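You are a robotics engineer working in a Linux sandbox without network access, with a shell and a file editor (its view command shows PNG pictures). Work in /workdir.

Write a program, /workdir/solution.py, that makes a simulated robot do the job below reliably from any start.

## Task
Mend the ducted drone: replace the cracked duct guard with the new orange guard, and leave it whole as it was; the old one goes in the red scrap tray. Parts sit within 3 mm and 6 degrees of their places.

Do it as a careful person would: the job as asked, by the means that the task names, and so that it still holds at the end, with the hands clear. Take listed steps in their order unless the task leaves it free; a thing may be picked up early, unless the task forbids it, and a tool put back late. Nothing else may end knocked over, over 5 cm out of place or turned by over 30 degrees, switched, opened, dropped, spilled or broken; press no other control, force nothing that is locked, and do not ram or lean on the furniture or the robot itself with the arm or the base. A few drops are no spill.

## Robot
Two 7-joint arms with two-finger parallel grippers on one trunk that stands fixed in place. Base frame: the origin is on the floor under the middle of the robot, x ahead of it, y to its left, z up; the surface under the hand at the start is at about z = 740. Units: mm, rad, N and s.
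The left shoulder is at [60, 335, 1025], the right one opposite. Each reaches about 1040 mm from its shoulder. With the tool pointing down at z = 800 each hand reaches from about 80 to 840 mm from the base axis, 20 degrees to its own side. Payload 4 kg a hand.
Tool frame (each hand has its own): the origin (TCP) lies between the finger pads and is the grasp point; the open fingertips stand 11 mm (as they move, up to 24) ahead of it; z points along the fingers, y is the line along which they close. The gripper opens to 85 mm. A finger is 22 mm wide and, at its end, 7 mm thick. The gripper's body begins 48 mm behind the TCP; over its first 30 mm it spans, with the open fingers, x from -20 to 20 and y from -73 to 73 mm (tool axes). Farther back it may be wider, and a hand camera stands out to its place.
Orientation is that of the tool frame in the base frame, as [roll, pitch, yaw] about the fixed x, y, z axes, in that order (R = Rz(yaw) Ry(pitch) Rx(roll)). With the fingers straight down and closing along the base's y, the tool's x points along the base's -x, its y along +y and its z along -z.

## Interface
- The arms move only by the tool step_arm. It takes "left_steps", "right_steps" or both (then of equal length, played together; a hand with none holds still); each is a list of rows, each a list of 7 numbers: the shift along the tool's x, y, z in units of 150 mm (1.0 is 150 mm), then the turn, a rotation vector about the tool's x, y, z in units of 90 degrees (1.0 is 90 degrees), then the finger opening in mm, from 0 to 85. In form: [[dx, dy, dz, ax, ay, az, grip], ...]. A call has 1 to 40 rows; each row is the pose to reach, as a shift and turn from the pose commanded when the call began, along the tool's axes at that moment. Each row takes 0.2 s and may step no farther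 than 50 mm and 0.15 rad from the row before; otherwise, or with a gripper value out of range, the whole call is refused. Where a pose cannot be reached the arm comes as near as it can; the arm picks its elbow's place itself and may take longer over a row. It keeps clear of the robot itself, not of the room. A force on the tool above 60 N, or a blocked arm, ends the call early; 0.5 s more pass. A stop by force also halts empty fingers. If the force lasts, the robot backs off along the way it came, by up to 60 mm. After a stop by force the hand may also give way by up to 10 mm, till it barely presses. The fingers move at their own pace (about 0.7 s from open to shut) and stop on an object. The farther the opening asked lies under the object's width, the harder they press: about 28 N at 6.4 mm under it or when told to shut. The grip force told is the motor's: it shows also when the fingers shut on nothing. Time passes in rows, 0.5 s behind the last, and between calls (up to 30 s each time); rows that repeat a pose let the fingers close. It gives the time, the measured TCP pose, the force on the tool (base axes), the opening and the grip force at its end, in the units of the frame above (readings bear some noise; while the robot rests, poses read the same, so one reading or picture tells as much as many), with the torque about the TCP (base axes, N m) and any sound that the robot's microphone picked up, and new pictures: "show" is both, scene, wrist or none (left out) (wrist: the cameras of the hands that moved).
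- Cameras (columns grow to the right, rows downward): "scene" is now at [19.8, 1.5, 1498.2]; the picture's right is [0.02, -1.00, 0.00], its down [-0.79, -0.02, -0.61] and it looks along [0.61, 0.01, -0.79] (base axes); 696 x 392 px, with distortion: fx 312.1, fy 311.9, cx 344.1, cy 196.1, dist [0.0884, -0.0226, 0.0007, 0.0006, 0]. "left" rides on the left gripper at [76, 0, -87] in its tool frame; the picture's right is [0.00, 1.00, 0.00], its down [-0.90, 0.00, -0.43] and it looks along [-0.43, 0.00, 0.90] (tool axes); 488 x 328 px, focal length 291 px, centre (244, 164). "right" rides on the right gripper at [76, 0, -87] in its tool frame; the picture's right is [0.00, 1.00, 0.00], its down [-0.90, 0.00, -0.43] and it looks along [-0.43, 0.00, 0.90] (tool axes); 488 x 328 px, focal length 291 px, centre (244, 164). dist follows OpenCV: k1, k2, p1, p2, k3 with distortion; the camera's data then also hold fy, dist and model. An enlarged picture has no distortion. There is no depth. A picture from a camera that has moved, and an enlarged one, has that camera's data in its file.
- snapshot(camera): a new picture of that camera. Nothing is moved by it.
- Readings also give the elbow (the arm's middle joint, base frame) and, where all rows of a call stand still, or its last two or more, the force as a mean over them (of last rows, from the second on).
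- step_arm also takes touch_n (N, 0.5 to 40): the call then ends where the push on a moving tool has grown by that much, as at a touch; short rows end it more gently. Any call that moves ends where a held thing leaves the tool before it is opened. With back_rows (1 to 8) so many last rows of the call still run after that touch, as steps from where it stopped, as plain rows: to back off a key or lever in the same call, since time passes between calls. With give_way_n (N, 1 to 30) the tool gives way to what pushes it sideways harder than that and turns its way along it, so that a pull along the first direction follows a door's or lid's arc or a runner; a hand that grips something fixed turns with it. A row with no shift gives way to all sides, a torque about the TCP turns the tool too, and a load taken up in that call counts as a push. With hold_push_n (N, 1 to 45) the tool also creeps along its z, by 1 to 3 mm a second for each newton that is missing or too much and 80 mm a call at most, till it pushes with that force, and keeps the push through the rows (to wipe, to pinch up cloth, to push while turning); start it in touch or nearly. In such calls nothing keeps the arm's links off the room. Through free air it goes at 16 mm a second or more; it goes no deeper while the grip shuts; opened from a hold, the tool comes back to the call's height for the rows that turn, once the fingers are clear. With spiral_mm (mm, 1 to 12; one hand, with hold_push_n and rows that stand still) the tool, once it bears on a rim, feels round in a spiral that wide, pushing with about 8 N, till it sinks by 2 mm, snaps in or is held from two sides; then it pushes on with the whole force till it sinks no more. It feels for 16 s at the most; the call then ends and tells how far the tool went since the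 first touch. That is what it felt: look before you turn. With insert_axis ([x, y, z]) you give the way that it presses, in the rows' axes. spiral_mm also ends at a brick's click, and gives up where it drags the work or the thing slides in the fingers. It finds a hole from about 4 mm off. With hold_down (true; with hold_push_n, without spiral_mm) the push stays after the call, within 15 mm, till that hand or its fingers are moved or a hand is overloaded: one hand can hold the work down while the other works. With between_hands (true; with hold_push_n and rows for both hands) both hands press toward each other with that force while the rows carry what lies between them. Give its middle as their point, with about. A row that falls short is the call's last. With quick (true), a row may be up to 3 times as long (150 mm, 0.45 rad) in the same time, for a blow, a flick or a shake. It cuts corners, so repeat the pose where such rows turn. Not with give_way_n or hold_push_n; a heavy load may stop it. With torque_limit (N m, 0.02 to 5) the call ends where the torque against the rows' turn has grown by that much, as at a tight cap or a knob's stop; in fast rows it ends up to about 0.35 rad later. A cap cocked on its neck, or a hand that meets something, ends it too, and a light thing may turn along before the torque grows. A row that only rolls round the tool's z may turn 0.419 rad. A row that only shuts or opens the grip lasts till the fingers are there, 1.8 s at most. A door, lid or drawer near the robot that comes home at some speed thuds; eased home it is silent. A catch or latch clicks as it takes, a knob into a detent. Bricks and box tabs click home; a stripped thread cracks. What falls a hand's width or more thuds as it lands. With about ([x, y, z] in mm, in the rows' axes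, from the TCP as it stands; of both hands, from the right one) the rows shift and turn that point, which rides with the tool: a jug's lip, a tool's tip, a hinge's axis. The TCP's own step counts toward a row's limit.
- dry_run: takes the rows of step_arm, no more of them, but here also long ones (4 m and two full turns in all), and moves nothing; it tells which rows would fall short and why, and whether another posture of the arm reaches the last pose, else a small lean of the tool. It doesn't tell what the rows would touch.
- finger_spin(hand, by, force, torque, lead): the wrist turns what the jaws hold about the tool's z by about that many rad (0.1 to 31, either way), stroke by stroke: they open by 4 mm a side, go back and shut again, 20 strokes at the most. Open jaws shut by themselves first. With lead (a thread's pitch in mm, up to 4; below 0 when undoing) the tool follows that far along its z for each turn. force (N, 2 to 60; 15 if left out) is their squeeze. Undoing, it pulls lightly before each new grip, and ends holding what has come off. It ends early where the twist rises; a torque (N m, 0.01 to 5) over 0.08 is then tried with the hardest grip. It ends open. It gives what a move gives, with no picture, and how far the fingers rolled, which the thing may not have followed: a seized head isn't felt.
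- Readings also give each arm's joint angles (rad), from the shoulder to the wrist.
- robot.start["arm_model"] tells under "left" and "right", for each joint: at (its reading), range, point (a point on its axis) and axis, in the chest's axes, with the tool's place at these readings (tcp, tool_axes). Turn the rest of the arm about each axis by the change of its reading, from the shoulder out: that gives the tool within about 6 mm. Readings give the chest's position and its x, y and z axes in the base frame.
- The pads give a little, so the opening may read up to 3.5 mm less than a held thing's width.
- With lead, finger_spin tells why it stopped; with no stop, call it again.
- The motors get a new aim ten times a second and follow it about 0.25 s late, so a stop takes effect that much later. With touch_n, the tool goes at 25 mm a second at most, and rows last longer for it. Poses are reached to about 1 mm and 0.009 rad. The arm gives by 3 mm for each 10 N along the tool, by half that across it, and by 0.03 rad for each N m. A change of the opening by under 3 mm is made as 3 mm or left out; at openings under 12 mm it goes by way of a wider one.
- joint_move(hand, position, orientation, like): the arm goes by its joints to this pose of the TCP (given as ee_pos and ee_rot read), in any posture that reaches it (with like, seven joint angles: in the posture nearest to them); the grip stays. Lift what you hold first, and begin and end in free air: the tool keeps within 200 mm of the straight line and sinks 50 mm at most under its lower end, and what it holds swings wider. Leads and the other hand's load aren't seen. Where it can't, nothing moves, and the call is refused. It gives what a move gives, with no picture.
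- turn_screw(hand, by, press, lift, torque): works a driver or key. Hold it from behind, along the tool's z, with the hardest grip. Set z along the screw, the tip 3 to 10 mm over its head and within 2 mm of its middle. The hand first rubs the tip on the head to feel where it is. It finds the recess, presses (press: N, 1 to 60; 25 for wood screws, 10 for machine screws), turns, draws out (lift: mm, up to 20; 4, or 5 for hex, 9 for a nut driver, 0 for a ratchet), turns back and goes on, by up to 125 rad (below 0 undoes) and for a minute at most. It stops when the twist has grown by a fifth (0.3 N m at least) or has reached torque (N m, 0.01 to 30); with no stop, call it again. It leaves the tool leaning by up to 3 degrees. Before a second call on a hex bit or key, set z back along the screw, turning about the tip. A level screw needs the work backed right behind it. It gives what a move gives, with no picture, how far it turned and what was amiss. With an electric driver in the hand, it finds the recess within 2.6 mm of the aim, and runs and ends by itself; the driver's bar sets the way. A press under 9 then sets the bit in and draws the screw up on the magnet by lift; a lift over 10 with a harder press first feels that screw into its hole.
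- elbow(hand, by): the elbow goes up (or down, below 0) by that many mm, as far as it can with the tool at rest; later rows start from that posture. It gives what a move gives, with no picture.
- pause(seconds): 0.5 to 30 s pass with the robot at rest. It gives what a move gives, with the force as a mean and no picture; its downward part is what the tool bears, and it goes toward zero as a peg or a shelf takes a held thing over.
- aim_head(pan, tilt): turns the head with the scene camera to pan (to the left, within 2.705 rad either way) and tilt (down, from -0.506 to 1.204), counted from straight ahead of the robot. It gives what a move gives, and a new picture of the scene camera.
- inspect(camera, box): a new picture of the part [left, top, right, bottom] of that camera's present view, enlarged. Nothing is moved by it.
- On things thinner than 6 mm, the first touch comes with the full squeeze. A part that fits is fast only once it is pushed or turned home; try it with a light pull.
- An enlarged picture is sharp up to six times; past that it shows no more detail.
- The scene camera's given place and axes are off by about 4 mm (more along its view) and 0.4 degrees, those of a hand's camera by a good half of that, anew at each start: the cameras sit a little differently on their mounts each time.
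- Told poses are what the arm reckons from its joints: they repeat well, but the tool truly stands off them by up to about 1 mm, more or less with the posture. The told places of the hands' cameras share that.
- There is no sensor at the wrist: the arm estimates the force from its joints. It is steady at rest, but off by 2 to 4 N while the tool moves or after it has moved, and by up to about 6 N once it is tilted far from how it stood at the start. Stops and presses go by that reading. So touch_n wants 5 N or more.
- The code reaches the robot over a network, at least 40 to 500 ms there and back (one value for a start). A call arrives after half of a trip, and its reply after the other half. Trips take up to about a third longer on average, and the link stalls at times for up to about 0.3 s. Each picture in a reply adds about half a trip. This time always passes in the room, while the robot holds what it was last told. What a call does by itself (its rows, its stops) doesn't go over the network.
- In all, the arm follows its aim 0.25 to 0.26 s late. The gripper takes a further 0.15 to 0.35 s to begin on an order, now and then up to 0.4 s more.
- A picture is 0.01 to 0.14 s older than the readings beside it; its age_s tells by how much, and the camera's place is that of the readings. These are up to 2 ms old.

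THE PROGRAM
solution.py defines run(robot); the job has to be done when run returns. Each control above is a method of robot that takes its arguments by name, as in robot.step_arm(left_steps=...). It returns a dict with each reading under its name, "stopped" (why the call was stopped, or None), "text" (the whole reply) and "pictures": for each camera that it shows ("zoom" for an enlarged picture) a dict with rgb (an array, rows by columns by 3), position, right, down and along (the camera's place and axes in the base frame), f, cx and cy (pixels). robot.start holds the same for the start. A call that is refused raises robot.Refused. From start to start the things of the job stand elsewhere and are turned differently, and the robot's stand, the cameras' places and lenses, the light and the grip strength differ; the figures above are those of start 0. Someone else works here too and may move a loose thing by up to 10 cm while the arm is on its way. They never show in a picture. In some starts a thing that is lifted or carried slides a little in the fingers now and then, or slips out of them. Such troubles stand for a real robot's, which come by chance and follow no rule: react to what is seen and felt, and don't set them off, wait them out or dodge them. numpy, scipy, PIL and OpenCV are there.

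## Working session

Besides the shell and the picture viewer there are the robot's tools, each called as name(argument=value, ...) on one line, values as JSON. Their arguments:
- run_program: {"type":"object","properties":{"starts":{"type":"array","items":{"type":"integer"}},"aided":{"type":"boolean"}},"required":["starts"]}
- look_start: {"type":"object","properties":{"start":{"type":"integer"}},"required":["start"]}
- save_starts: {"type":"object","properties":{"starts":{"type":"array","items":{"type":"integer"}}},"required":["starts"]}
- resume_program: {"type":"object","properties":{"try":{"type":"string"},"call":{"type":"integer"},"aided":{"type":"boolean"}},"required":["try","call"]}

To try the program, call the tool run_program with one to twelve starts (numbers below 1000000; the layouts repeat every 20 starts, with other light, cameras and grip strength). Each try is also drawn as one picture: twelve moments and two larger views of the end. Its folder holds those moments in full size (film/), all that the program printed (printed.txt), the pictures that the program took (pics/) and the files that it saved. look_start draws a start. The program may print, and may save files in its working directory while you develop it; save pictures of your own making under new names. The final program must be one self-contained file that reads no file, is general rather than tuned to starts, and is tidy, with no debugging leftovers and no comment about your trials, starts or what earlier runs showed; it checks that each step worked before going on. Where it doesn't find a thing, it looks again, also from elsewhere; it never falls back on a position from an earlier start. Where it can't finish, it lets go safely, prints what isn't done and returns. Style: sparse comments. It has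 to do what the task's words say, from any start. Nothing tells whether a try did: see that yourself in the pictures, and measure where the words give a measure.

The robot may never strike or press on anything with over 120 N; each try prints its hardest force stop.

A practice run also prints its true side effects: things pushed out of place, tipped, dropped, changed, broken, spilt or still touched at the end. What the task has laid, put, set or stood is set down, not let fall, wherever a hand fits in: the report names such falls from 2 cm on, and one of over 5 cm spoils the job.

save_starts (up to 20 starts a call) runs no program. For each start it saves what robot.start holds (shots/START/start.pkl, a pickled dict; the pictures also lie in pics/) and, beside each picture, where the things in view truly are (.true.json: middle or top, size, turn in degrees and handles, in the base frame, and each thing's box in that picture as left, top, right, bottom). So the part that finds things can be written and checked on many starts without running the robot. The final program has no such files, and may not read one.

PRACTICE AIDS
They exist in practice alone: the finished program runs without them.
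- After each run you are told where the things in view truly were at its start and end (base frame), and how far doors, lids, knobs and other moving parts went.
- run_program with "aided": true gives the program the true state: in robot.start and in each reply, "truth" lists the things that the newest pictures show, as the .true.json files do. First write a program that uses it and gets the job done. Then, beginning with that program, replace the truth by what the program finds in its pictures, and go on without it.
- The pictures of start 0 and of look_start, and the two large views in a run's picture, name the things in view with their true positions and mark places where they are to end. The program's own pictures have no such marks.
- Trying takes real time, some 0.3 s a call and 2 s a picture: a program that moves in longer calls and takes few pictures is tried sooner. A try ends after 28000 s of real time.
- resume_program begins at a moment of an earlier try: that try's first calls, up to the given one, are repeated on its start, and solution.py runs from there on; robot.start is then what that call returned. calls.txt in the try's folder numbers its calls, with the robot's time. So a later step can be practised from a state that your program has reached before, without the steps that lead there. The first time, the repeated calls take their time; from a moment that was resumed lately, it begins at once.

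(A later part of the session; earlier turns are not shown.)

```bash
cd /workdir; python dev/health.py 034 q; wc -l dev/src/*.py; cat dev/mk.sh
```

```text
034_start1001 t=447.4 1 
034_start95 t=442.1 2 park m34 white propeller [3.0, -0.0, -5.0, 0.0, 4.0, 2.0]; park m35 white propeller [4.0, -0.0, -5.0, 1.0, 4.0, 2.0]; park m36 white propeller [4.0, -0.0, -5.0, 1.0, 4.0, 2.0]; park m37 white propeller [4.0, -0.0, -5.0, 1.0, 4.0, 2.0]; park m45 white propeller [4.0, 0.0, -5.0, -0.0, -0.0, -0.0]
('fit', 'canopy', False) 4 med 0.83 [(0.73, '1001/82'), (0.81, '95/93'), (0.83, '95/95'), (0.84, '1001/84')]
('fit', 'drone', False) 2 med 0.64 [(0.55, '1001/60'), (0.64, '95/71')]
('fit', 'drone', True) 10 med 0.65 [(0.62, '1001/83'), (0.63, '1001/79'), (0.65, '1001/67'), (0.65, '1001/71')]
('fit', 'green propeller', False) 8 med 0.71 [(0.67, '1001/66'), (0.68, '1001/78'), (0.69, '1001/68'), (0.71, '1001/80')]
('fit', 'orange guard', False) 4 med 0.72 [(0.69, '95/72'), (0.72, '1001/61'), (0.72, '95/70'), (0.73, '1001/59')]
('fit', 'white propeller', False) 8 med 0.75 [(0.66, '95/83'), (0.67, '95/85'), (0.69, '95/81'), (0.71, '95/87')]
('park', 'canopy', False) 2 med 0.81 [(0.77, '95/23'), (0.81, '1001/22')]
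('park', 'green propeller', False) 10 med 0.64 [(0.64, '1001/38'), (0.64, '1001/39'), (0.64, '1001/40'), (0.64, '1001/41')]
('park', 'white propeller', False) 11 med 0.52 [(0.32, '95/38'), (0.46, '95/34'), (0.47, '95/35'), (0.47, '95/36')]
('pick', 'canopy', False) 4 med 0.74 [(0.67, '1001/21'), (0.7, '95/22'), (0.74, '1001/81'), (0.74, '95/92')]
('pick', 'cracked guard', False) 2 med 0.68 [(0.62, '1001/44'), (0.68, '95/52')]
('pick', 'drone', True) 12 med 0.66 [(0.59, '1001/43'), (0.6, '1001/20'), (0.62, '95/51'), (0.63, '1001/28')]
('pick', 'green propeller', False) 8 med 0.74 [(0.72, '1001/25'), (0.73, '1001/37'), (0.74, '95/26'), (0.74, '95/48')]
('pick', 'orange guard', False) 5 med 0.72 [(0.0, '1001/54'), (0.16, '1001/53'), (0.72, '95/69'), (0.73, '95/68')]
('pick', 'white propeller', False) 8 med 0.69 [(0.55, '95/80'), (0.58, '95/41'), (0.67, '1001/33'), (0.67, '95/33')]
('scrap', 'cracked guard', False) 10 med 0.64 [(0.59, '1001/45'), (0.59, '1001/46'), (0.6, '1001/47'), (0.6, '1001/48')]
('scrap', 'scrap tray', False) 3 med 0.46 [(0.45, '95/58'), (0.46, '95/57'), (0.94, '1001/51')]
('set_down', 'canopy', False) 2 med 0.77 [(0.71, '95/24'), (0.77, '1001/23')]
('set_down', 'cracked guard', False) 2 med 0.72 [(0.69, '1001/52'), (0.72, '95/66')]
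('set_down', 'green propeller', False) 4 med 0.82 [(0.77, '95/31'), (0.79, '1001/27'), (0.82, '1001/42'), (0.84, '95/50')]
('set_down', 'white propeller', False) 4 med 0.81 [(0.6, '95/46'), (0.66, '95/39'), (0.81, '1001/31'), (0.83, '1001/35')]
('view_from_above', 'canopy', False) 4 med 0.72 [(0.66, '1001/94'), (0.68, '1001/6'), (0.72, '95/105'), (0.72, '95/5')]
('view_from_above', 'cracked guard', False) 2 med 0.83 [(0.76, '1001/85'), (0.83, '95/96')]
('view_from_above', 'drone', False) 4 med 0.58 [(0.5, '1001/88'), (0.51, '95/99'), (0.58, '95/74'), (0.61, '1001/63')]
('view_from_above', 'drone', True) 7 med 0.59 [(0.47, '1001/4'), (0.49, '1001/5'), (0.53, '95/4'), (0.59, '1001/62')]
('view_from_above', 'green propeller', False) 12 med 0.58 [(0.0, '1001/11'), (0.0, '1001/9'), (0.0, '95/10'), (0.0, '95/8')]
('view_from_above', 'orange guard', False) 4 med 0.66 [(0.65, '1001/64'), (0.66, '1001/89'), (0.66, '95/100'), (0.69, '95/75')]
('view_from_above', 'scrap tray', False) 2 med 0.99 [(0.75, '95/97'), (0.99, '1001/86')]
('view_from_above', 'white propeller', False) 12 med 0.53 [(0.0, '1001/14'), (0.29, '1001/8'), (0.3, '95/13'), (0.3, '95/7')]
  652 dev/src/a_vision.py
  225 dev/src/b_arm.py
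  613 dev/src/c_job.py
   91 dev/src/z_debug.py
 1581 total
#!/bin/bash
# mk.sh        -> debug build;  mk.sh final -> clean build;  mk.sh x file -> debug build + experiment
cd /workdir
cat dev/src/a_vision.py dev/src/b_arm.py dev/src/c_job.py > solution.py
if [ "$1" != final ]; then cat dev/src/z_debug.py >> solution.py; fi
if [ "$1" = x ]; then cat $2 >> solution.py; fi
python -m py_compile solution.py && wc -l solution.py
```

```bash
cd /workdir; cat dev/src/a_vision.py
```

```text
"""Mend the ducted drone: swap its cracked duct guard for the new orange one.

Every thing is found by fitting the edges of its shape to the pictures.
Units are mm, N and degrees; poses are 4x4 matrices in the base frame.
"""
import contextlib
import copy
import functools
import itertools
from collections import namedtuple

import cv2
import numpy as np
from numpy.linalg import inv, norm
from scipy.spatial import cKDTree
from scipy.spatial.transform import Rotation

TABLE_Z = 740.0
BOARD_Z = 748.0
FRAME_Z = 781.0
TRAY_FLOOR = 4.0
# The far ones first, so that no propeller is carried over another's empty duct.
DUCTS = [(45, -45), (45, 45), (-45, -45), (-45, 45)]
COLOURS = {
    "orange": (0.60, 0.31, 0.09),
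    "red": (0.66, 0.18, 0.16),
    "green": (0.19, 0.55, 0.26),
    "blue": (0.14, 0.33, 0.53),
    "white": (0.33, 0.33, 0.34),
    "grey": (0.33, 0.33, 0.34),
}


# ---------------------------------------------------------------- poses

def poses(rows):
    """Poses from rows of x, y, z, roll, pitch, yaw."""
    rows = np.atleast_2d(np.asarray(rows, float))
    result = np.tile(np.eye(4), (len(rows), 1, 1))
    result[:, :3, :3] = Rotation.from_euler("xyz", rows[:, 3:], degrees=True).as_matrix()
    result[:, :3, 3] = rows[:, :3]
    return result


def pose(x=0, y=0, z=0, roll=0, pitch=0, yaw=0):
    return poses([x, y, z, roll, pitch, yaw])[0]


def apply(at, points):
    return np.asarray(points, float) @ at[:3, :3].T + at[:3, 3]


def raised(at, height):
    return pose(z=height) @ at


def yaw_of(at):
    return np.degrees(np.arctan2(at[1, 0], at[0, 0]))


def tilt_of(at):
    return np.degrees(np.arccos(np.clip(at[2, 2], -1, 1)))


def level(at):
    return pose(*at[:3, 3], yaw=yaw_of(at))


def gap(a, b):
    return norm(a[:3, 3] - b[:3, 3])


def twist(a, b):
    return Rotation.from_matrix(a[:3, :3].T @ b[:3, :3]).as_rotvec()


def angle(a, b):
    return np.degrees(norm(twist(a, b)))


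def between(a, b, share):
    result = pose(*(a[:3, 3] + share * (b[:3, 3] - a[:3, 3])))
    result[:3, :3] = (Rotation.from_matrix(a[:3, :3]) * Rotation.from_rotvec(share * twist(a, b))).as_matrix()
    return result


def wrap(turn, period):
    return (turn + period / 2) % period - period / 2


# ---------------------------------------------------------------- shapes

def sampled(corners):
    """Points about 1 mm apart along a polyline, each followed by its direction."""
    corners = np.asarray(corners, float)
    rows = []
    for a, b in zip(corners, corners[1:]):
        count = max(1, round(norm(b - a)))
        rows += [[*(a + (b - a) * (k + 0.5) / count), *((b - a) / norm(b - a))] for k in range(count)]
    return np.array(rows)


class Shape:
    """The creases and round sides of a thing, and the solids that may hide them.

    skin: points that have its colour; marks: points that are black. rests: the ways it may lie, roughly.
    lookalikes: moves in its own frame that hardly change how it looks.
    twist: how far it turns about an edge that is pinched.
    """

    def __init__(self, colour=None, period=360, sure=0.45):
        self.colour, self.period, self.sure = colour, period, sure
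        self.creases = np.zeros((0, 6))
        self.skin, self.marks = np.zeros((0, 3)), np.zeros((0, 3))
        self.rests, self.lookalikes, self.twist = [np.eye(4)], [], 0
        self.rods, self.tubes, self.boxes = [], [], []

    def radius(self):
        return norm(self.creases[:, :2], axis=1).max()

    def path(self, corners, at=np.eye(4)):
        self.creases = np.vstack([self.creases, sampled(apply(at, corners))])

    def ring(self, radius, z, at=np.eye(4)):
        angles = np.linspace(0, 2 * np.pi, round(2 * np.pi * radius) + 1)
        self.path(np.c_[radius * np.cos(angles), radius * np.sin(angles), np.full(len(angles), z)], at)

    def tube(self, inner, outer, low, high, at=np.eye(4)):
        self.tubes.append((inv(at), inner, outer, low, high))

    def rod(self, radius, low, high, at=np.eye(4), bore=0):
        self.rods.append((at, radius, low, high))
        self.tube(bore, radius, low, high, at)

    def box(self, low, high, at=np.eye(4)):
        self.boxes.append((inv(at), np.array(low, float), np.array(high, float)))

    def lathe(self, profile, at=np.eye(4), bore=0):
        for radius, z in profile + ([(bore, profile[0][1]), (bore, profile[-1][1])] if bore else []):
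            self.ring(radius, z, at)
        for (r0, z0), (r1, z1) in zip(profile, profile[1:]):
            if r0 == r1:
                self.rod(r0, z0, z1, at, bore)
            elif z1 > z0:
                self.tube(bore, min(r0, r1), z0, z1, at)

    def paint(self, points, at=np.eye(4)):
        self.skin = np.vstack([self.skin, apply(at, points)])

    def edges(self, eye):
        rows = [self.creases]
        for at, radius, low, high in self.rods:
            x, y, _ = apply(inv(at), eye)
            if np.hypot(x, y) > radius:
                for bearing in np.arctan2(y, x) + np.array([1, -1]) * np.arccos(radius / np.hypot(x, y)):
                    side = radius * np.cos(bearing), radius * np.sin(bearing)
                    rows.append(sampled(apply(at, [(*side, low), (*side, high)])))
        return np.vstack(rows)

    def hides(self, points, eye, slack=0.15):
        """Which of the points the eye cannot see."""
        hidden = np.zeros(len(points), bool)
        for to_local, inner, outer, low, high in self.tubes:
            start = apply(to_local, points)
            ray = apply(to_local, eye) - start + 1e-9
            enter, leave = np.sort((np.array([[low + slack], [high - slack]]) - start[:, 2]) / ray[:, 2], axis=0)
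            enter, leave = np.maximum(enter, 0), np.minimum(leave, 1)
            start, ray = start[:, :2], ray[:, :2]
            closest = np.clip(-(start * ray).sum(1) / (ray * ray).sum(1), enter, leave)
            first, nearest, last = (norm(start + ray * t[:, None], axis=1) for t in (enter, closest, leave))
            hidden |= (enter < leave) & (nearest < outer - slack) & (np.maximum(first, last) > inner + slack)
        for to_local, low, high in self.boxes:
            start = apply(to_local, points)
            ray = apply(to_local, eye) - start + 1e-9
            enter, leave = np.sort([(low + slack - start) / ray, (high - slack - start) / ray], axis=0)
            hidden |= np.maximum(enter.max(1), 0) < np.minimum(leave.min(1), 1)
        return hidden


def frame_shape():
    shape = Shape(period=90, sure=0.33)
    shape.lathe([(15, 0), (15, 18), (13.5, 20.1), (5, 20.1), (5, 26), (4, 27)])
    for x, y in DUCTS:
        at = pose(x, y, yaw=np.degrees(np.arctan2(-y, -x)))
        shape.lathe([(8, 0), (8, 12.5), (6.6, 14)], at)
        shape.rod(1.2, 14, 19.5, at)
        shape.ring(13, 0, at)
        for side in (4.5, -4.5):
            shape.path([(14, side, 0), (36, side, 0)], at)
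    return shape


def guard_shape(colour):
    shape = Shape(colour, period=90, sure=0.38)
    shape.ring(16.4, 20)
    shape.tube(16.4, 30, 17.5, 20)
    for x, y in DUCTS:
        at = pose(x, y, yaw=np.degrees(np.arctan2(-y, -x)))
        shape.lathe([(36.9, 0), (36.9, 24)], at, bore=33.9)
        shape.lathe([(12, 0), (12, 4)], at, bore=8.6)
        for spoke in (at, at @ pose(yaw=120), at @ pose(yaw=240)):
            shape.box((12, -1.6, 0), (34, 1.6, 3.6), spoke)
            shape.paint([(35.4, 0, 24), (-35.4, 0, 24)], spoke)
            for side in (1.6, -1.6):
                shape.path([(13, side, 3.6), (33, side, 3.6)], spoke)
    for web in poses([(0, 0, 0, 0, 0, yaw) for yaw in range(0, 360, 90)]):
        shape.box((20, -10, 17.5), (54, 10, 20), web)
        shape.paint([(x, 0, 20) for x in range(22, 52, 5)], web)
    return shape


def propeller_shape(colour):
    shape = Shape(colour, period=120)
    shape.lathe([(6, 0), (6, 14), (4, 16)])
    pitch = 1 if colour == "green" else -1
    stations = [(5, 3.08, 1.88), (11.8, 5.5, 2.84), (21.6, 6.08, 2.3), (28.3, 4.45, 1.3), (31.7, 1.47, 0.35)]
    outline = [(r, side * width, 3 + side * pitch * rise)
               for side in (1, -1) for r, width, rise in stations[::side]]
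    for blade in (pose(), pose(yaw=120), pose(yaw=240)):
        shape.path(outline, blade)
        shape.tube(0, 6, -0.3, 0.3, blade @ pose(17, 0, 3, roll=23 * pitch) @ np.diag([2.3, 1, 1, 1]))
        shape.paint([(r, 0, 3) for r in (11, 15, 19, 23, 27)] + [(3, 0, 7), (3, 0, 13)], blade)
    shape.rests += [pose(roll=180), pose(roll=90), pose(pitch=90), pose(pitch=-90)]
    shape.lookalikes, shape.twist = [pose(z=6, roll=180)], -67 * pitch
    return shape


def canopy_shape():
    """Its lens looks along -x."""
    shape = Shape("blue")
    shape.lathe([(22.9, 0), (22.9, 2.5)])
    shape.ring(5.2, 0)
    shape.rod(12.5, 2.5, 8)
    shape.lathe([(6, 14.9), (6, 20.3)], pose(z=19, pitch=-90))
    for at, (a, b, length) in ((pose(z=17.8), (11, 11, 6.2)),
                               (pose(z=17.8, roll=90), (11, 6.2, 11)),
                               (pose(z=17.8, pitch=90), (6.2, 11, 11))):
        shape.box((-a, -b, -length - 3.9), (a, b, length + 3.9), at)
        for x, y in itertools.product((a, -a), (b, -b)):
            shape.rod(3.9, -length, length, at @ pose(x, y))
    shape.paint([(x, y, 28) for x in (-8, 0, 8) for y in (-8, 0, 8)])
    for side in poses([(0, 0, 0, 0, 0, yaw) for yaw in range(0, 360, 90)]):
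        shape.paint([(15, 9, 18), (15, -9, 18), (19, 0, 2.5), (12, 12, 0)], side)
    shape.marks = np.array([(-20.3, 0, 19)] + [(-18, 6 * np.cos(turn), 19 + 6 * np.sin(turn)) for turn in range(6)])
    shape.rests += [pose(roll=180), pose(roll=108), pose(roll=-108), pose(pitch=108), pose(pitch=-90)]
    shape.lookalikes = [pose(yaw=90), pose(yaw=180), pose(yaw=270)]
    return shape


class TrayShape(Shape):
    """Only its outline counts: the foot of each wall that faces the eye, the rim of the others."""

    def __init__(self):
        super().__init__("red", period=90, sure=0.6)
        self.walls = poses([(0, 0, 0, 0, 0, yaw) for yaw in range(0, 360, 90)])
        for wall in self.walls:
            self.box((103, -106, 0), (107.7, 106, 21.3), wall)
            self.path([(107.7, -98, 21.3), (107.7, 98, 21.3)], wall)
            self.paint([(94, y, 5) for y in range(-90, 91, 30)], wall)

    def edges(self, eye):
        heights = [1 if apply(inv(wall), eye)[0] > 107.7 else 21.3 for wall in self.walls]
        return np.vstack([sampled(apply(wall, [(107.7, -98, z), (107.7, 98, z)]))
                          for wall, z in zip(self.walls, heights)])


def fingertip(opening):
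    """How far the fingertips stand ahead of the TCP."""
    return np.interp(opening, (12, 26, 50, 60, 70, 85), (24.2, 23.7, 20.7, 18.6, 15.9, 10.5))


def gripper_shape(opening):
    """In the tool frame; the creases are those of the pads' faces toward the camera."""
    shape = Shape()
    tip, face = fingertip(opening), opening / 2 + 0.1
    for side in (np.eye(4), np.diag([1.0, -1, 1, 1])):
        shape.path([(11, face + 6.6, tip - 10), (11, face + 6.6, tip - 35)], side)
        shape.path([(11, face + 1.6, tip - 6), (11, face + 1.6, tip - 35)], side)
        shape.path([(11, face + 0.7, tip - 2.2), (11, face + 6.1, tip - 2.2)], side)
        shape.path([(11, face + 2.1, tip - 36.2), (11, face + 5.1, tip - 36.2)], side)
        shape.box((-11, face, tip - 38), (11, face + 6.6, tip - 1), side)
        shape.box((-9, face + 5, tip - 45), (9, face + 15, tip - 8), side)
        shape.box((-13, face + 1, tip - 90), (13, 75, tip - 41), side)
    return shape


@functools.cache
def hand_outline(opening):
    """Points all over those faces of the fingers, the gripper's body and its camera that go ahead."""
    shape = gripper_shape(opening)
    shape.box((-40, -73, -200), (40, 73, -66))
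    shape.box((40, -25, -130), (100, 25, -70))
    return np.vstack([apply(inv(to_local), [(x, y, high[2]) for x in np.linspace(low[0], high[0], 5)
                                            for y in np.linspace(low[1], high[1], 4 + int((high - low)[1] / 15))])
                      for to_local, low, high in shape.boxes])


class Body:
    def __init__(self, name, shape, at):
        self.name, self.shape, self.pose = name, shape, at
        self.fallen = False

    def alike(self, at):
        """The poses in which it looks as it does in this one."""
        return at @ poses([(0, 0, 0, 0, 0, turn) for turn in range(0, 360, self.shape.period)])

    def turn_near(self, yaw):
        """Takes, of the poses that look alike, the one whose yaw is nearest to this."""
        now = yaw_of(self.pose)
        self.pose = self.pose @ pose(yaw=yaw + wrap(now - yaw, self.shape.period) - now)


# ---------------------------------------------------------------- pictures

def camera_of(picture):
    camera = pose(*picture["position"])
    axes = np.array([picture[key] for key in ("right", "down", "along")]).T
    camera[:3, :3] = Rotation.from_matrix(axes).as_matrix()
    return camera


def lookup(image, uv, method=cv2.INTER_LINEAR):
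    return cv2.remap(image, np.asarray(uv, np.float32), None, method)


def doubled(dx, dy):
    """The direction across an edge as a doubled angle, which ignores which side is the brighter."""
    return np.array([dy * dy - dx * dx, -2 * dx * dy]) / (dx * dx + dy * dy + 1e-9)


def variety(cos, sin):
    """Edges that all run one way fit any straight line, so they count for less."""
    return 1 - 0.7 * (cos.mean(-1) ** 2 + sin.mean(-1) ** 2)


class View:
    def __init__(self, picture, mount=np.eye(4)):
        camera = camera_of(picture) @ mount
        self.eye, self.to_camera = camera[:3, 3], inv(camera)
        self.focal = picture["f"]
        self.centre = np.array([picture["cx"], picture["cy"]]) - 0.5
        self.rgb = cv2.GaussianBlur(picture["rgb"].astype(np.float32), (0, 0), 1.0)
        self.trace((self.rgb + 8) ** 0.6)

    def trace(self, tone):
        gx, gy = cv2.Scharr(tone, -1, 1, 0) / 32, cv2.Scharr(tone, -1, 0, 1) / 32
        xx, xy, yy = (gx * gx).sum(2), (gx * gy).sum(2), (gy * gy).sum(2)
        self.slopes = np.dstack([xx - yy, 2 * xy, xx + yy])
        self.grain = max(0.12 ** 2, 6 * np.percentile(xx + yy, 30))
        self.directions = self.slopes[..., :2] / (self.slopes[..., 2:] + 2 * self.grain)

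    def reds(self):
        """The same view with no edges but those between red and other colours."""
        share = np.clip(self.rgb[..., 0] / (self.rgb.sum(2) + 10), 0.47, 0.53)
        view = copy.copy(self)
        view.trace(cv2.GaussianBlur(np.dstack([60 * share] * 3), (0, 0), 1.5))
        return view

    def scale(self, point):
        return self.focal / apply(self.to_camera, point)[2]

    def project(self, points):
        local = apply(self.to_camera, points)
        return local[..., :2] / np.maximum(local[..., 2:], 1) * self.focal + self.centre

    def covers(self, points):
        uv = self.project(points)
        return ((uv > 3) & (uv < np.array(self.rgb.shape[1::-1]) - 4)).all(-1)

    def sees(self, points, placed):
< truncated lines 372-382 >
...es(apply(inv(at), self.eye))
            rows.append(np.c_[apply(at, edges[:, :3]), edges[:, 3:] @ at[:3, :3].T])
        rows = np.vstack(rows)
        rows = rows[self.covers(rows[:, :3])]
        rows = rows[::len(rows) // (2 * most) + 1]
        rows = rows[self.sees(rows[:, :3], group + others)]
        return rows[:, :3], rows[:, 3:]

    def scores(self, points, directions, moves, blur):
        """How well the edges run along those of the picture after each move."""
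        field = cv2.GaussianBlur(self.directions, (0, 0), max(blur, 0.5))
        points = np.c_[points, np.ones(len(points))].T.astype(np.float32)
        directions = directions.T.astype(np.float32)
        result = []
        for k in range(0, len(moves), 1000):
            seen = (self.to_camera @ moves[k:k + 1000]).astype(np.float32)
            x, y, z = (seen[:, axis] @ points for axis in range(3))
            dx, dy, dz = (seen[:, axis, :3] @ directions for axis in range(3))
            x, y = x / z, y / z
            dx, dy = dx - x * dz, dy - y * dz
            found = lookup(field, np.dstack([x * self.focal + self.centre[0], y * self.focal + self.centre[1]]))
            cos, sin = doubled(dx, dy)
            result.append((found[..., 0] * cos + found[..., 1] * sin).mean(1) * variety(cos, sin))
        return np.concatenate(result)

    def snap(self, points, directions, reach):
        """For each point: the edge's normal in the picture, the way to the nearest such edge, its weight."""
        uv = self.project(points)
        along = self.project(points + 0.1 * directions) - uv
        normals = along[:, ::-1] * (-1, 1) / (norm(along, axis=1)[:, None] + 1e-9)
        steps = np.arange(-np.ceil(reach) - 1, np.ceil(reach) + 1.1, 0.5)
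        found = lookup(self.slopes, uv[:, None] + steps[:, None] * normals[:, None], cv2.INTER_CUBIC)
        nx, ny = normals.T[:, :, None]
        across = found[..., 0] * (nx * nx - ny * ny) + found[..., 1] * 2 * nx * ny
        power = np.sqrt(np.maximum(across + found[..., 2], 0) / 2)
        left, middle, right = power[:, :-2], power[:, 1:-1], power[:, 2:]
        weight = np.where((middle > left) & (middle >= right) & (across > 0.6 * found[..., 2])[:, 1:-1],
                          middle ** 2 / (middle ** 2 + self.grain), 0)
        best = (weight * middle ** 0.25 * np.exp(-(steps[1:-1] / reach) ** 2)).argmax(1)
        left, middle, right, weight = (a[np.arange(len(best)), best] for a in (left, middle, right, weight))
        offsets = steps[best + 1] + 0.25 * (left - right) / np.minimum(left - 2 * middle + right, -1e-9)
        return normals, np.where(weight > 0, offsets, 0), weight

    def glare(self, points):
        """Which points lie where the picture is blown out."""
        return lookup(self.rgb.min(2), self.project(points)[None])[0] > 245

    def clutter(self, size):
        """A map of where edges run every way within size pixels, as on a small thing but not along a straight rim."""
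        field = cv2.GaussianBlur(np.dstack([self.directions, norm(self.directions, axis=2)]), (0, 0), size)
        return field[..., 2] - norm(field[..., :2], axis=2)

    def clutter_at(self, points, known):
        """The clutter at some points, apart from that of the known bodies."""
        size = 12 * self.scale(points.mean(0))
        field = self.clutter(size)
        for body in known:
            edges = apply(body.pose, body.shape.creases[:, :3])
            if self.covers(edges).any():
                hull = cv2.convexHull(self.project(edges).astype(np.int32))
                cv2.polylines(cv2.fillConvexPoly(field, hull, 0), [hull], True, 0, int(3 * size))
        return lookup(field, self.project(points)[None])[0]

    def has_colour(self, colour):
        chroma = (self.rgb + 1) / (self.rgb + 1).sum(2, keepdims=True)
        apart = {name: norm(chroma - np.float32(shares), axis=2) for name, shares in COLOURS.items()}
        return np.float32(apart[colour] <= np.min(list(apart.values()), axis=0))

    def colour_share(self, shape, at, others):
        """The share of the visible skin and marks that look as they should."""
        points = apply(at, np.vstack([shape.skin, shape.marks]))
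        marked = np.arange(len(points)) >= len(shape.skin)
        seen = self.sees(points, others) & (~marked | self.sees(points, [(shape, at)]))
        uv, light = self.project(points)[None], self.rgb.max(2)
        black = lookup(light, uv)[0] < 0.45 * np.percentile(light, 70)
        right = np.where(marked, black, lookup(self.has_colour(shape.colour), uv)[0] > 0.5)
        return right[seen].mean() if seen.sum() > 2 else 0.6

    def tints(self, colour, points, moves, blur):
        """How much of the colour, and of its shade, the points have after each move."""
        shade = self.rgb.mean(2) / np.percentile(self.rgb, 70)
        shade = {"white": 2 * shade - 0.6, "grey": 1.8 - 2 * shade}.get(colour, 1)
        field = cv2.GaussianBlur(self.has_colour(colour) * np.float32(np.clip(shade, 0, 1)), (0, 0), blur)
        chunks = np.array_split(moves, len(moves) // 5000 + 1)
        return np.concatenate([lookup(field, self.project(points @ chunk[:, :3, :3].transpose(0, 2, 1)
                                                          + chunk[:, None, :3, 3])).mean(1) for chunk in chunks])


class Match:
    """A rigid move of some bodies, given in the axes of a pivot, that lays their edges on the pictures'."""

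    def __init__(self, views, bodies, others, pivot):
        self.views, self.bodies, self.pivot = views, bodies, pivot
        self.others = [(body.shape, body.pose) for body in others if body not in bodies]
        self.scale = views[0].scale(pivot[:3, 3])
        self.step, self.quality = np.zeros(6), 0.0

    def moves(self, steps):
        return self.pivot @ poses(steps) @ inv(self.pivot)

    def placed(self, step):
        move = self.moves(step)[0]
        return [(body.shape, move @ body.pose) for body in self.bodies]

    @property
    def found(self):
        return self.placed(self.step)[0][1]

    def search(self, span, sigma, guesses=1):
        """Tries steps within span, then refines the best ones against a prior of spread sigma."""
        for step in self.scan(np.array(span, float), guesses):
            self.weigh(*self.refine(step, np.array(sigma, float)))
        return self

    def weigh(self, step, quality):
        if quality > self.quality + 0.01 and not self.on_twin(step):
            self.step, self.quality = step, quality

    def on_twin(self, step):
        """Whether the step lays the body on another that looks like it."""
        shape, at = self.placed(step)[0]
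        spot = self.views[0].project(at[:3, 3])
        return any(norm(self.views[0].project(place[:3, 3]) - spot) < 12 * self.scale for other, place in self.others
                   if shape.colour and other.radius == shape.radius)

    def scan(self, span, guesses):
        view = self.views[0]
        points, directions = view.outline(self.placed(np.zeros(6)), self.others if guesses == 1 else [], 160)
        if len(points) < 12:
            return []
        lever = np.sqrt(np.mean(norm(points - self.pivot[:3, 3], axis=1) ** 2))
        unit = np.repeat([1, np.degrees(1 / lever)], 3)
        finest = max(0.5, 1.2 / self.scale)
        cell = finest
        while np.prod(2 * np.ceil(span / unit / cell) + 1) > 20000 * guesses:
            cell *= 1.1

        def ranked(middle, counts, cell):
            axes = [np.arange(-n, n + 1) for n in counts]
            steps = middle + np.stack(np.meshgrid(*axes), -1).reshape(-1, 6) * unit * cell
            return steps[np.argsort(-view.scores(points, directions, self.moves(steps), 0.45 * cell * self.scale))]

        rest, found = ranked(np.zeros(6), np.ceil(span / unit / cell), cell), []
        while len(rest) and len(found) < guesses:
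            step, size = rest[0], cell
            rest = rest[np.abs((rest - step) / unit).max(1) > 3.5 * cell]
            while size > finest:
                size /= 2
                step = ranked(step, 2 * (span > 0), size)[0]
            found.append(step)
        return found

    def refine(self, step, sigma):
        for reach in (1.5, 1.0, 0.7, 0.5):
            group, slopes, errors, weights, glare = self.placed(step), [], [], [], []
            nudges = self.moves(step + 0.01 * np.eye(6)) @ inv(self.moves(step)[0])
            for view in self.views:
                points, directions = view.outline(group, self.others, 500)
                if len(points) < 12:
                    return step, 0.0
                scale = view.scale(points.mean(0))
                normals, offsets, weight = view.snap(points, directions, max(reach * scale, 1.2 + reach))
                shifts = np.array([view.project(apply(nudge, points)) for nudge in nudges]) - view.project(points)
                noise = np.hypot(0.4, 0.1 * scale)
                slopes.append((shifts * normals).sum(2).T / 0.01 / noise)
                errors.append(offsets / noise)
                weights.append(weight)
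                glare.append(view.glare(points))
            slopes, errors, weights = np.vstack(slopes), np.concatenate(errors), np.concatenate(weights)
            change = np.zeros(6)
            for _ in range(6):
                trust = weights / (1 + ((errors - slopes @ change) / (1 + 2 * reach)) ** 2) ** 2
                # Neighbouring points share their errors, so each counts for less than one.
                weighted = 0.2 * slopes.T * trust
                change = np.linalg.solve(weighted @ slopes + np.diag(sigma ** -2), weighted @ errors - step / sigma ** 2)
            step = step + change
        found = weights * (np.abs(errors - slopes @ change) < 1.8)
        # White shows no edge against glare.
        excused = 0.7 * np.concatenate(glare) * (1 - found) * (group[0][0].colour == "white")
        quality = found.mean() / (1 - excused.mean())
        painted = [(shape, at) for shape, at in group if shape.colour]
        if painted and self.views[0].colour_share(*painted[0], self.others + painted[1:]) < 0.4:
            quality = 0.0
        return step, quality

    def accept(self, strictness=1.0):
        if self.quality < strictness * self.bodies[0].shape.sure:
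            return False
        for body, (_, at) in zip(self.bodies, self.placed(self.step)):
            body.pose = at
        return True


class FreeMatch(Match):
    """A match of one part that may lie at any slant."""

    def __init__(self, views, bodies, others, pivot):
        super().__init__(views, bodies, others, pivot)
        self.middle = apply(bodies[0].pose, bodies[0].shape.creases[:, :3].mean(0))
        self.clutter = [view.clutter((7 + 0.2 * bodies[0].shape.radius) * self.scale) for view in views]

    def stands_out(self, moves):
        """How plainly some small thing is seen at the part's middle after each move."""
        middles = moves[:, :3] @ np.append(self.middle, 1)
        clutter = [lookup(field, view.project(middles).reshape(-1, 1, 2)[k:k + 30000])
                   for view, field in zip(self.views, self.clutter) for k in range(0, len(middles), 30000)]
        return np.minimum(np.concatenate(clutter).reshape(len(self.views), -1).mean(0) / 0.25, 1)

    def scan(self, span, guesses):
        """Random steps, of which the best breed ever closer ones."""
        random = np.random.default_rng(0)
        (shape, at), = self.placed(np.zeros(6))
        outlines = [view.outline([(shape, at)], [], 80) for view in self.views]
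        if min(len(points) for points, _ in outlines) < 12:
            return []
        shifts = np.concatenate([[view.project(apply(move, points)) - view.project(points)
                                  for move in self.moves(np.diag(span / 2))]
                                 for view, (points, _) in zip(self.views, outlines)], axis=1)
        unit = span / 2 / norm(shifts, axis=2).mean(1) * self.scale
        cell = max(1.5, (np.prod(np.maximum(2 * span / unit, 12)) / 10000 / guesses) ** (1 / 6))
        steps = random.uniform(-span, span, (10000 * guesses, 6))
        for size, kept in zip(cell * np.array([1, 0.7, 0.5, 0.35, 0.25, 0.2]), (40, 20, 10, 5, 2, 1)):
            moves, blur = self.moves(steps), 0.45 * size * self.scale
            score = sum(view.scores(*outline, moves, blur) + 0.4 * view.tints(shape.colour, apply(at, shape.skin), moves, blur)
                        for view, outline in zip(self.views, outlines))
            steps = steps[np.argsort(-score * self.stands_out(moves))]
            firsts = np.unique(np.round(steps / unit / cell / 3), axis=0, return_index=True)[1]
            best = steps[np.sort(firsts)[:kept * guesses]]
            brood = np.repeat(best, 1000 // kept, axis=0)
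            steps = np.vstack([best, np.clip(brood + random.normal(0, 0.7 * size * unit, brood.shape), -span, span)])
        return best

    def weigh(self, step, quality):
        """A pose counts for more where its colours are right, for less where it is mostly hidden."""
        (shape, at), = placed = self.placed(step)
        if 1.3 * quality > self.quality:
            factors, telling = [], 0.6 if shape.colour in ("white", "grey") else 0.9
            for view in self.views:
                points, _ = view.outline(placed, [], 200)
                factors.append((0.4 + telling * view.colour_share(shape, at, self.others))
                               * min(view.sees(points, self.others).mean() / 0.6, 1))
            super().weigh(step, quality * np.mean(factors) * self.stands_out(self.moves(step))[0])


class RestingMatch(FreeMatch):
    """A free match in which the part lies on the table or on another thing."""

    def weigh(self, step, quality):
        points, *props = (apply(at, shape.creases[:, :3]) for shape, at in self.placed(step) + self.others)
        lowest = points[:, 2].min()
        if TABLE_Z - 12 < lowest and (lowest < BOARD_Z + 14 or cKDTree(np.vstack(props)).query(points)[0].min() < 10):
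            super().weigh(step, quality)


def quality_of(match):
    return match.quality


def any_pose(views, part, others, middle, span, guesses, hint=None):
    """The best match of a part that may lie any way up, its middle within span of a place."""
    def match(at, pivot, span, guesses):
        return RestingMatch(views, [Body(part.name, part.shape, at)], others, pivot).search(span, [99] * 6, guesses)

    shape, pivot = part.shape, pose(*middle)
    tries = [] if hint is None else [match(hint, level(hint), (12, 12, 25, 10, 10, 10), 4)]
    for k, rest in enumerate(shape.rests):
        if not tries or tries[-1].quality < 0.8:
            turns = (42, 42, shape.period / 2 if k < 2 else 180)
            tries.append(match(pivot @ rest @ pose(z=-part.kind.top / 2), pivot, (*span, *turns), guesses))
    found = max(tries, key=quality_of).found
    return max(tries + [match(found @ move, found, (2, 2, 4, 5, 5, 5), 2) for move in shape.lookalikes], key=quality_of)
```

```bash
cd /workdir; cat dev/src/b_arm.py
```

```text
class Camera:
    def __init__(self, robot, name, picture):
        self.robot, self.name, self.lens = robot, name, picture
        self.pose, self.mount = camera_of(picture), np.eye(4)

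    def picture(self, at, radius):
        """A new picture, enlarged to a level square round a place."""
        corners = at[:3, 3] + [(x, y, z) for x in (radius, -radius) for y in (radius, -radius) for z in (0, 20)]
        local = apply(inv(self.pose), corners)
        uv = local[:, :2] / np.maximum(local[:, 2:], 20) * self.lens["f"] + (self.lens["cx"], self.lens["cy"])
        size = np.array(self.lens["rgb"].shape[1::-1])
        low, high = np.clip([uv.min(0), uv.max(0)], 0, size)
        half = size * np.clip(((high - low) / size).max(), 1 / 5, 1) / 2
        middle = np.clip((low + high) / 2, half, size - half)
        box = [int(round(v)) for v in (*(middle - half), *(middle + half))]
        return self.robot.inspect(camera=self.name, box=box)["pictures"]["zoom"]

    def shift(self, by):
        self.mount = inv(self.pose) @ pose(*by) @ self.pose @ self.mount

    def view(self, at, radius):
        return View(self.picture(at, radius), self.mount)


# ---------------------------------------------------------------- arms

DOWN = pose(roll=180, yaw=180)
WRIST = (0, 0, -310)
UPPER_ARM, FOREARM, WRIST_REACH = 421, 314, 700


class Trouble(Exception):
    """A step did not work."""


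class OutOfReach(Trouble):
    pass


class Arm:
    def __init__(self, robot, name):
        self.robot, self.name = robot, name
        self.side = 1 if name == "left" else -1
        self.shoulder = np.array([60, 335 * self.side, 1025])
        self.handy_yaw = 30 * self.side
        self.home = pose(400, 380 * self.side, 1000, yaw=self.handy_yaw) @ DOWN
        self.camera = Camera(robot, name, robot.start["pictures"][name])
        self.camera_seat = inv(self.told_pose(robot.start)) @ self.camera.pose
        self.dither = np.random.default_rng(0)
        self.load, self.hold, self.heard = None, None, ""
        self.read(robot.start)
        self.aim, self.landings, self.grip = self.hand, 1, min(self.opening, 85.0)

    def told_pose(self, reply):
        return pose(*reply[self.name + "_ee_pos"], *np.degrees(reply[self.name + "_ee_rot"]))

    def read(self, reply):
        self.hand = self.told_pose(reply)
        self.camera.pose = self.hand @ self.camera_seat
        self.opening = reply[self.name + "_opening"]
        self.force = np.array(reply[self.name + "_wrist_force"])
        self.elbow, self.roll = np.array(reply[self.name + "_elbow"]), reply[self.name + "_joint angles"][6]
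        self.heard += "".join(line for line in reply["text"].splitlines() if line.startswith("heard"))
        if self.load:
            self.load.pose = self.hand @ self.hold
            if "left the tool" in (reply["stopped"] or ""):
                lost, self.load, self.aim = self.load, None, self.hand
                raise Trouble(f"the {lost.name} slipped out of the fingers")

    @property
    def fingers(self):
        return Body("fingers", gripper_shape(self.opening), self.hand)

    def stretch(self, hand):
        return norm(apply(hand, WRIST) - self.shoulder)

    def posture(self, hand):
        """The joint angles, in rad, that reach a pose with the elbow at its highest."""
        mirror = np.diag([1, self.side, 1])
        x, y, z = mirror @ (apply(hand, WRIST) - self.shoulder)
        bend = np.arccos(np.clip((x * x + y * y + z * z - UPPER_ARM ** 2 - FOREARM ** 2) / (2 * UPPER_ARM * FOREARM), -1, 1))
        slant = np.arctan2(np.hypot(x, y), z) - np.arctan2(FOREARM * np.sin(bend), UPPER_ARM + FOREARM * np.cos(bend))
        forearm = Rotation.from_euler("ZY", (np.arctan2(y, x), slant + bend))
        wrist = (forearm.inv() * Rotation.from_matrix(mirror @ hand[:3, :3] @ mirror)).as_euler("ZYZ")
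        return np.clip([-np.arctan2(y, x), slant, 0, bend, *wrist[:2], wrap(wrist[2] + 3, 2 * np.pi) + np.pi - 3], -3, 3)

    def strain(self, hand):
        """How far a pose is from those that the arm reaches at ease, roughly in mm."""
        beyond = np.abs(self.posture(hand)[[3, 5, 6]]) - (2.35, 1.85, 2.75)
        return max(self.stretch(hand) - WRIST_REACH, 0) + 300 * np.maximum(beyond, 0).sum()

    def carrying(self, at):
        """The hand's pose that brings its load to a pose."""
        return at @ inv(self.hold)

    def prefer(self, at):
        """Of the load's poses that look alike, counts the one as its own that is handiest to bring there."""
        def effort(hold):
            return angle(at @ inv(hold), self.home) + 3 * max(self.stretch(raised(at @ inv(hold), 30)) - WRIST_REACH, 0)

        self.hold = min(self.load.alike(self.hold), key=effort)
        self.load.pose = self.hand @ self.hold

    def go(self, *goals, grip=None, pace=40.0, wait=0, contact=False, **options):
        """Moves straight through the goals, pace mm a row. False if a touch stopped it."""
        self.grip = self.grip if grip is None else grip
        track = [self.aim]
        for goal in goals or [self.aim]:
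            start = track[-1]
            drop = start[2, 3] - goal[2, 3]
            count = int(max(gap(start, goal) / pace, drop / 15, angle(start, goal) / 7)) + 1
            track += [between(start, goal, (k + 1) / count) for k in range(count)] + [goal]
        track = track[1:-1] + track[-1:] * wait
        for first in range(0, len(track), 40):
            chunk = track[first:first + 40]
            rows = [[*(inv(self.aim) @ at)[:3, 3] / 150, *twist(self.aim, at) / (np.pi / 2), self.grip] for at in chunk]
            reply = self.robot.step_arm(**{self.name + "_steps": np.array(rows).tolist()}, **options)
            self.read(reply)
            self.aim = chunk[-1]
            if reply["stopped"]:
                self.aim, self.landings = self.hand, 1
                if "as was asked" in reply["stopped"] or "spiral_mm" in options:
                    return False
                raise Trouble(f"the {self.name} arm was stopped: {reply['stopped']}")
        if not contact:
            if norm(self.force) > 14:
                self.aim = self.hand
                raise Trouble(f"the {self.name} hand has met something")
            if gap(self.aim, self.hand) > 12 or angle(self.aim, self.hand) > 8:
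                self.aim = self.hand
                raise OutOfReach(f"the {self.name} arm does not reach far enough")
            # Rows count from the commanded pose, round which the hand lands with some scatter.
            self.landings = 1 if gap(self.aim, self.hand) > 2 else min(self.landings + 1, 6)
            self.aim = between(self.aim, self.hand, 1 / self.landings)
        return True

    def settle(self, goal, within):
        """Goes to the goal, and again with a slight lean till the fingertips land that near to their place."""
        tip = pose(z=fingertip(self.opening) + 5)
        self.go(goal, pace=15)
        for _ in range(6):
            error = (self.hand @ tip - goal @ tip)[:3, 3]
            if norm(error[:2]) < within and abs(error[2]) < 1.5 * within:
                return
            self.go(goal @ tip @ pose(0, 0, 0, *self.dither.uniform(-0.15, 0.15, 2)) @ inv(tip))
        if gap(self.hand, goal) > 2.5:
            raise Trouble(f"the {self.name} hand does not reach its place")

    def press(self, force, **options):
        """Pushes straight down with a steady force, then eases off."""
        self.go(wait=6, contact=True, hold_push_n=force, insert_axis=(-self.aim[2, :3]).tolist(), **options)
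        for _ in range(3):
            if self.force[2] > 4.5:
                self.go(raised(self.aim, 0.55 * (self.force[2] - 2)), pace=4, contact=True)
        self.aim, self.landings = self.hand, 1

    def lift(self):
        """Lifts the load a little, slowly. If something heavy comes along, it is lowered again."""
        start = self.aim
        self.go(raised(start, 8), pace=0.7, contact=True)
        if self.force[2] < -8:
            self.go(start, pace=0.7, contact=True)
            return False
        self.go(raised(start, 22), pace=4, contact=True)
        return True

    def travel(self, goal, floor, grip=None, gently=False):
        """Rises to the height floor, crosses over and comes down; if gently, it stops there at a touch."""
        above = raised(goal, max(floor - goal[2, 3], 0))
        stops = [] if gently else [goal]
        if norm((goal - self.aim)[:2, 3]) > 20 or angle(self.aim, goal) > 8 or gently:
            stops = ([raised(self.aim, floor - self.aim[2, 3])] * int(self.aim[2, 3] < floor)
                     + [above] * int(gently or goal[2, 3] < floor) + stops)
        try:
            self.check_turn(goal)
            self.go(*stops, grip=grip, pace=25 if self.load else 40)
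        except OutOfReach:
            self.swing(raised(above, 60), floor + 60)
            self.go(stops[-1], grip=grip, pace=25)
        if gently and not self.go(goal, pace=5, touch_n=8):
            raise Trouble(f"the {self.name} hand has met something")
        self.tuck()

    def check_turn(self, goal):
        if self.aim[:3, 2] @ goal[:3, 2] < 0.85 or angle(self.aim, goal) > 100:
            raise OutOfReach("so wide a turn would swing the elbow out")

    def tuck(self):
        """Keeps the elbow over the table, away from what stands beside it."""
        if self.side * self.elbow[1] > 450:
            self.read(self.robot.elbow(hand=self.name, by=150))

    def swing(self, goal, floor, splits=3):
        """Rises to the height floor and goes on by the joints, to a posture with the elbow up."""
        if self.hand[2, 3] < floor:
            self.go(raised(self.aim, floor - self.aim[2, 3]), contact=True)
        euler, like = Rotation.from_matrix(goal[:3, :3]).as_euler("xyz"), self.posture(goal)
        try:
            self.read(self.robot.joint_move(hand=self.name, position=goal[:3, 3].tolist(),
                                            orientation=euler.tolist(), like=like.tolist()))
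            self.aim, self.landings = self.hand, 1
        except self.robot.Refused:
            long_way = abs(like[6] - self.roll) > np.pi
            if not splits:
                self.go(goal)
                return self.tuck()
            self.swing(between(self.aim, goal, 0.5) @ pose(yaw=180 * long_way), 0, splits - 1)
            self.swing(goal, 0, splits - 1)

    def rest(self):
        self.swing(self.home, 930)

    def calibrate(self):
        """Corrects the camera's place by where it sees the finger pads."""
        for opening in (50, 26, 70):
            self.go(grip=opening, wait=4)
            picture = self.camera.picture(self.hand @ pose(z=15), opening / 2 + 20)
            match = Match([View(picture)], [self.fingers], [], self.hand)
            if match.search((7, 7, 7, 0, 0, 0), (4, 4, 4, 0.01, 0.01, 0.01), guesses=3).quality > 0.6:
                camera = camera_of(picture)
                self.camera.mount = inv(camera) @ inv(match.moves(match.step)[0]) @ camera
                return
        raise Trouble(f"the {self.name} camera does not show its fingers")
```

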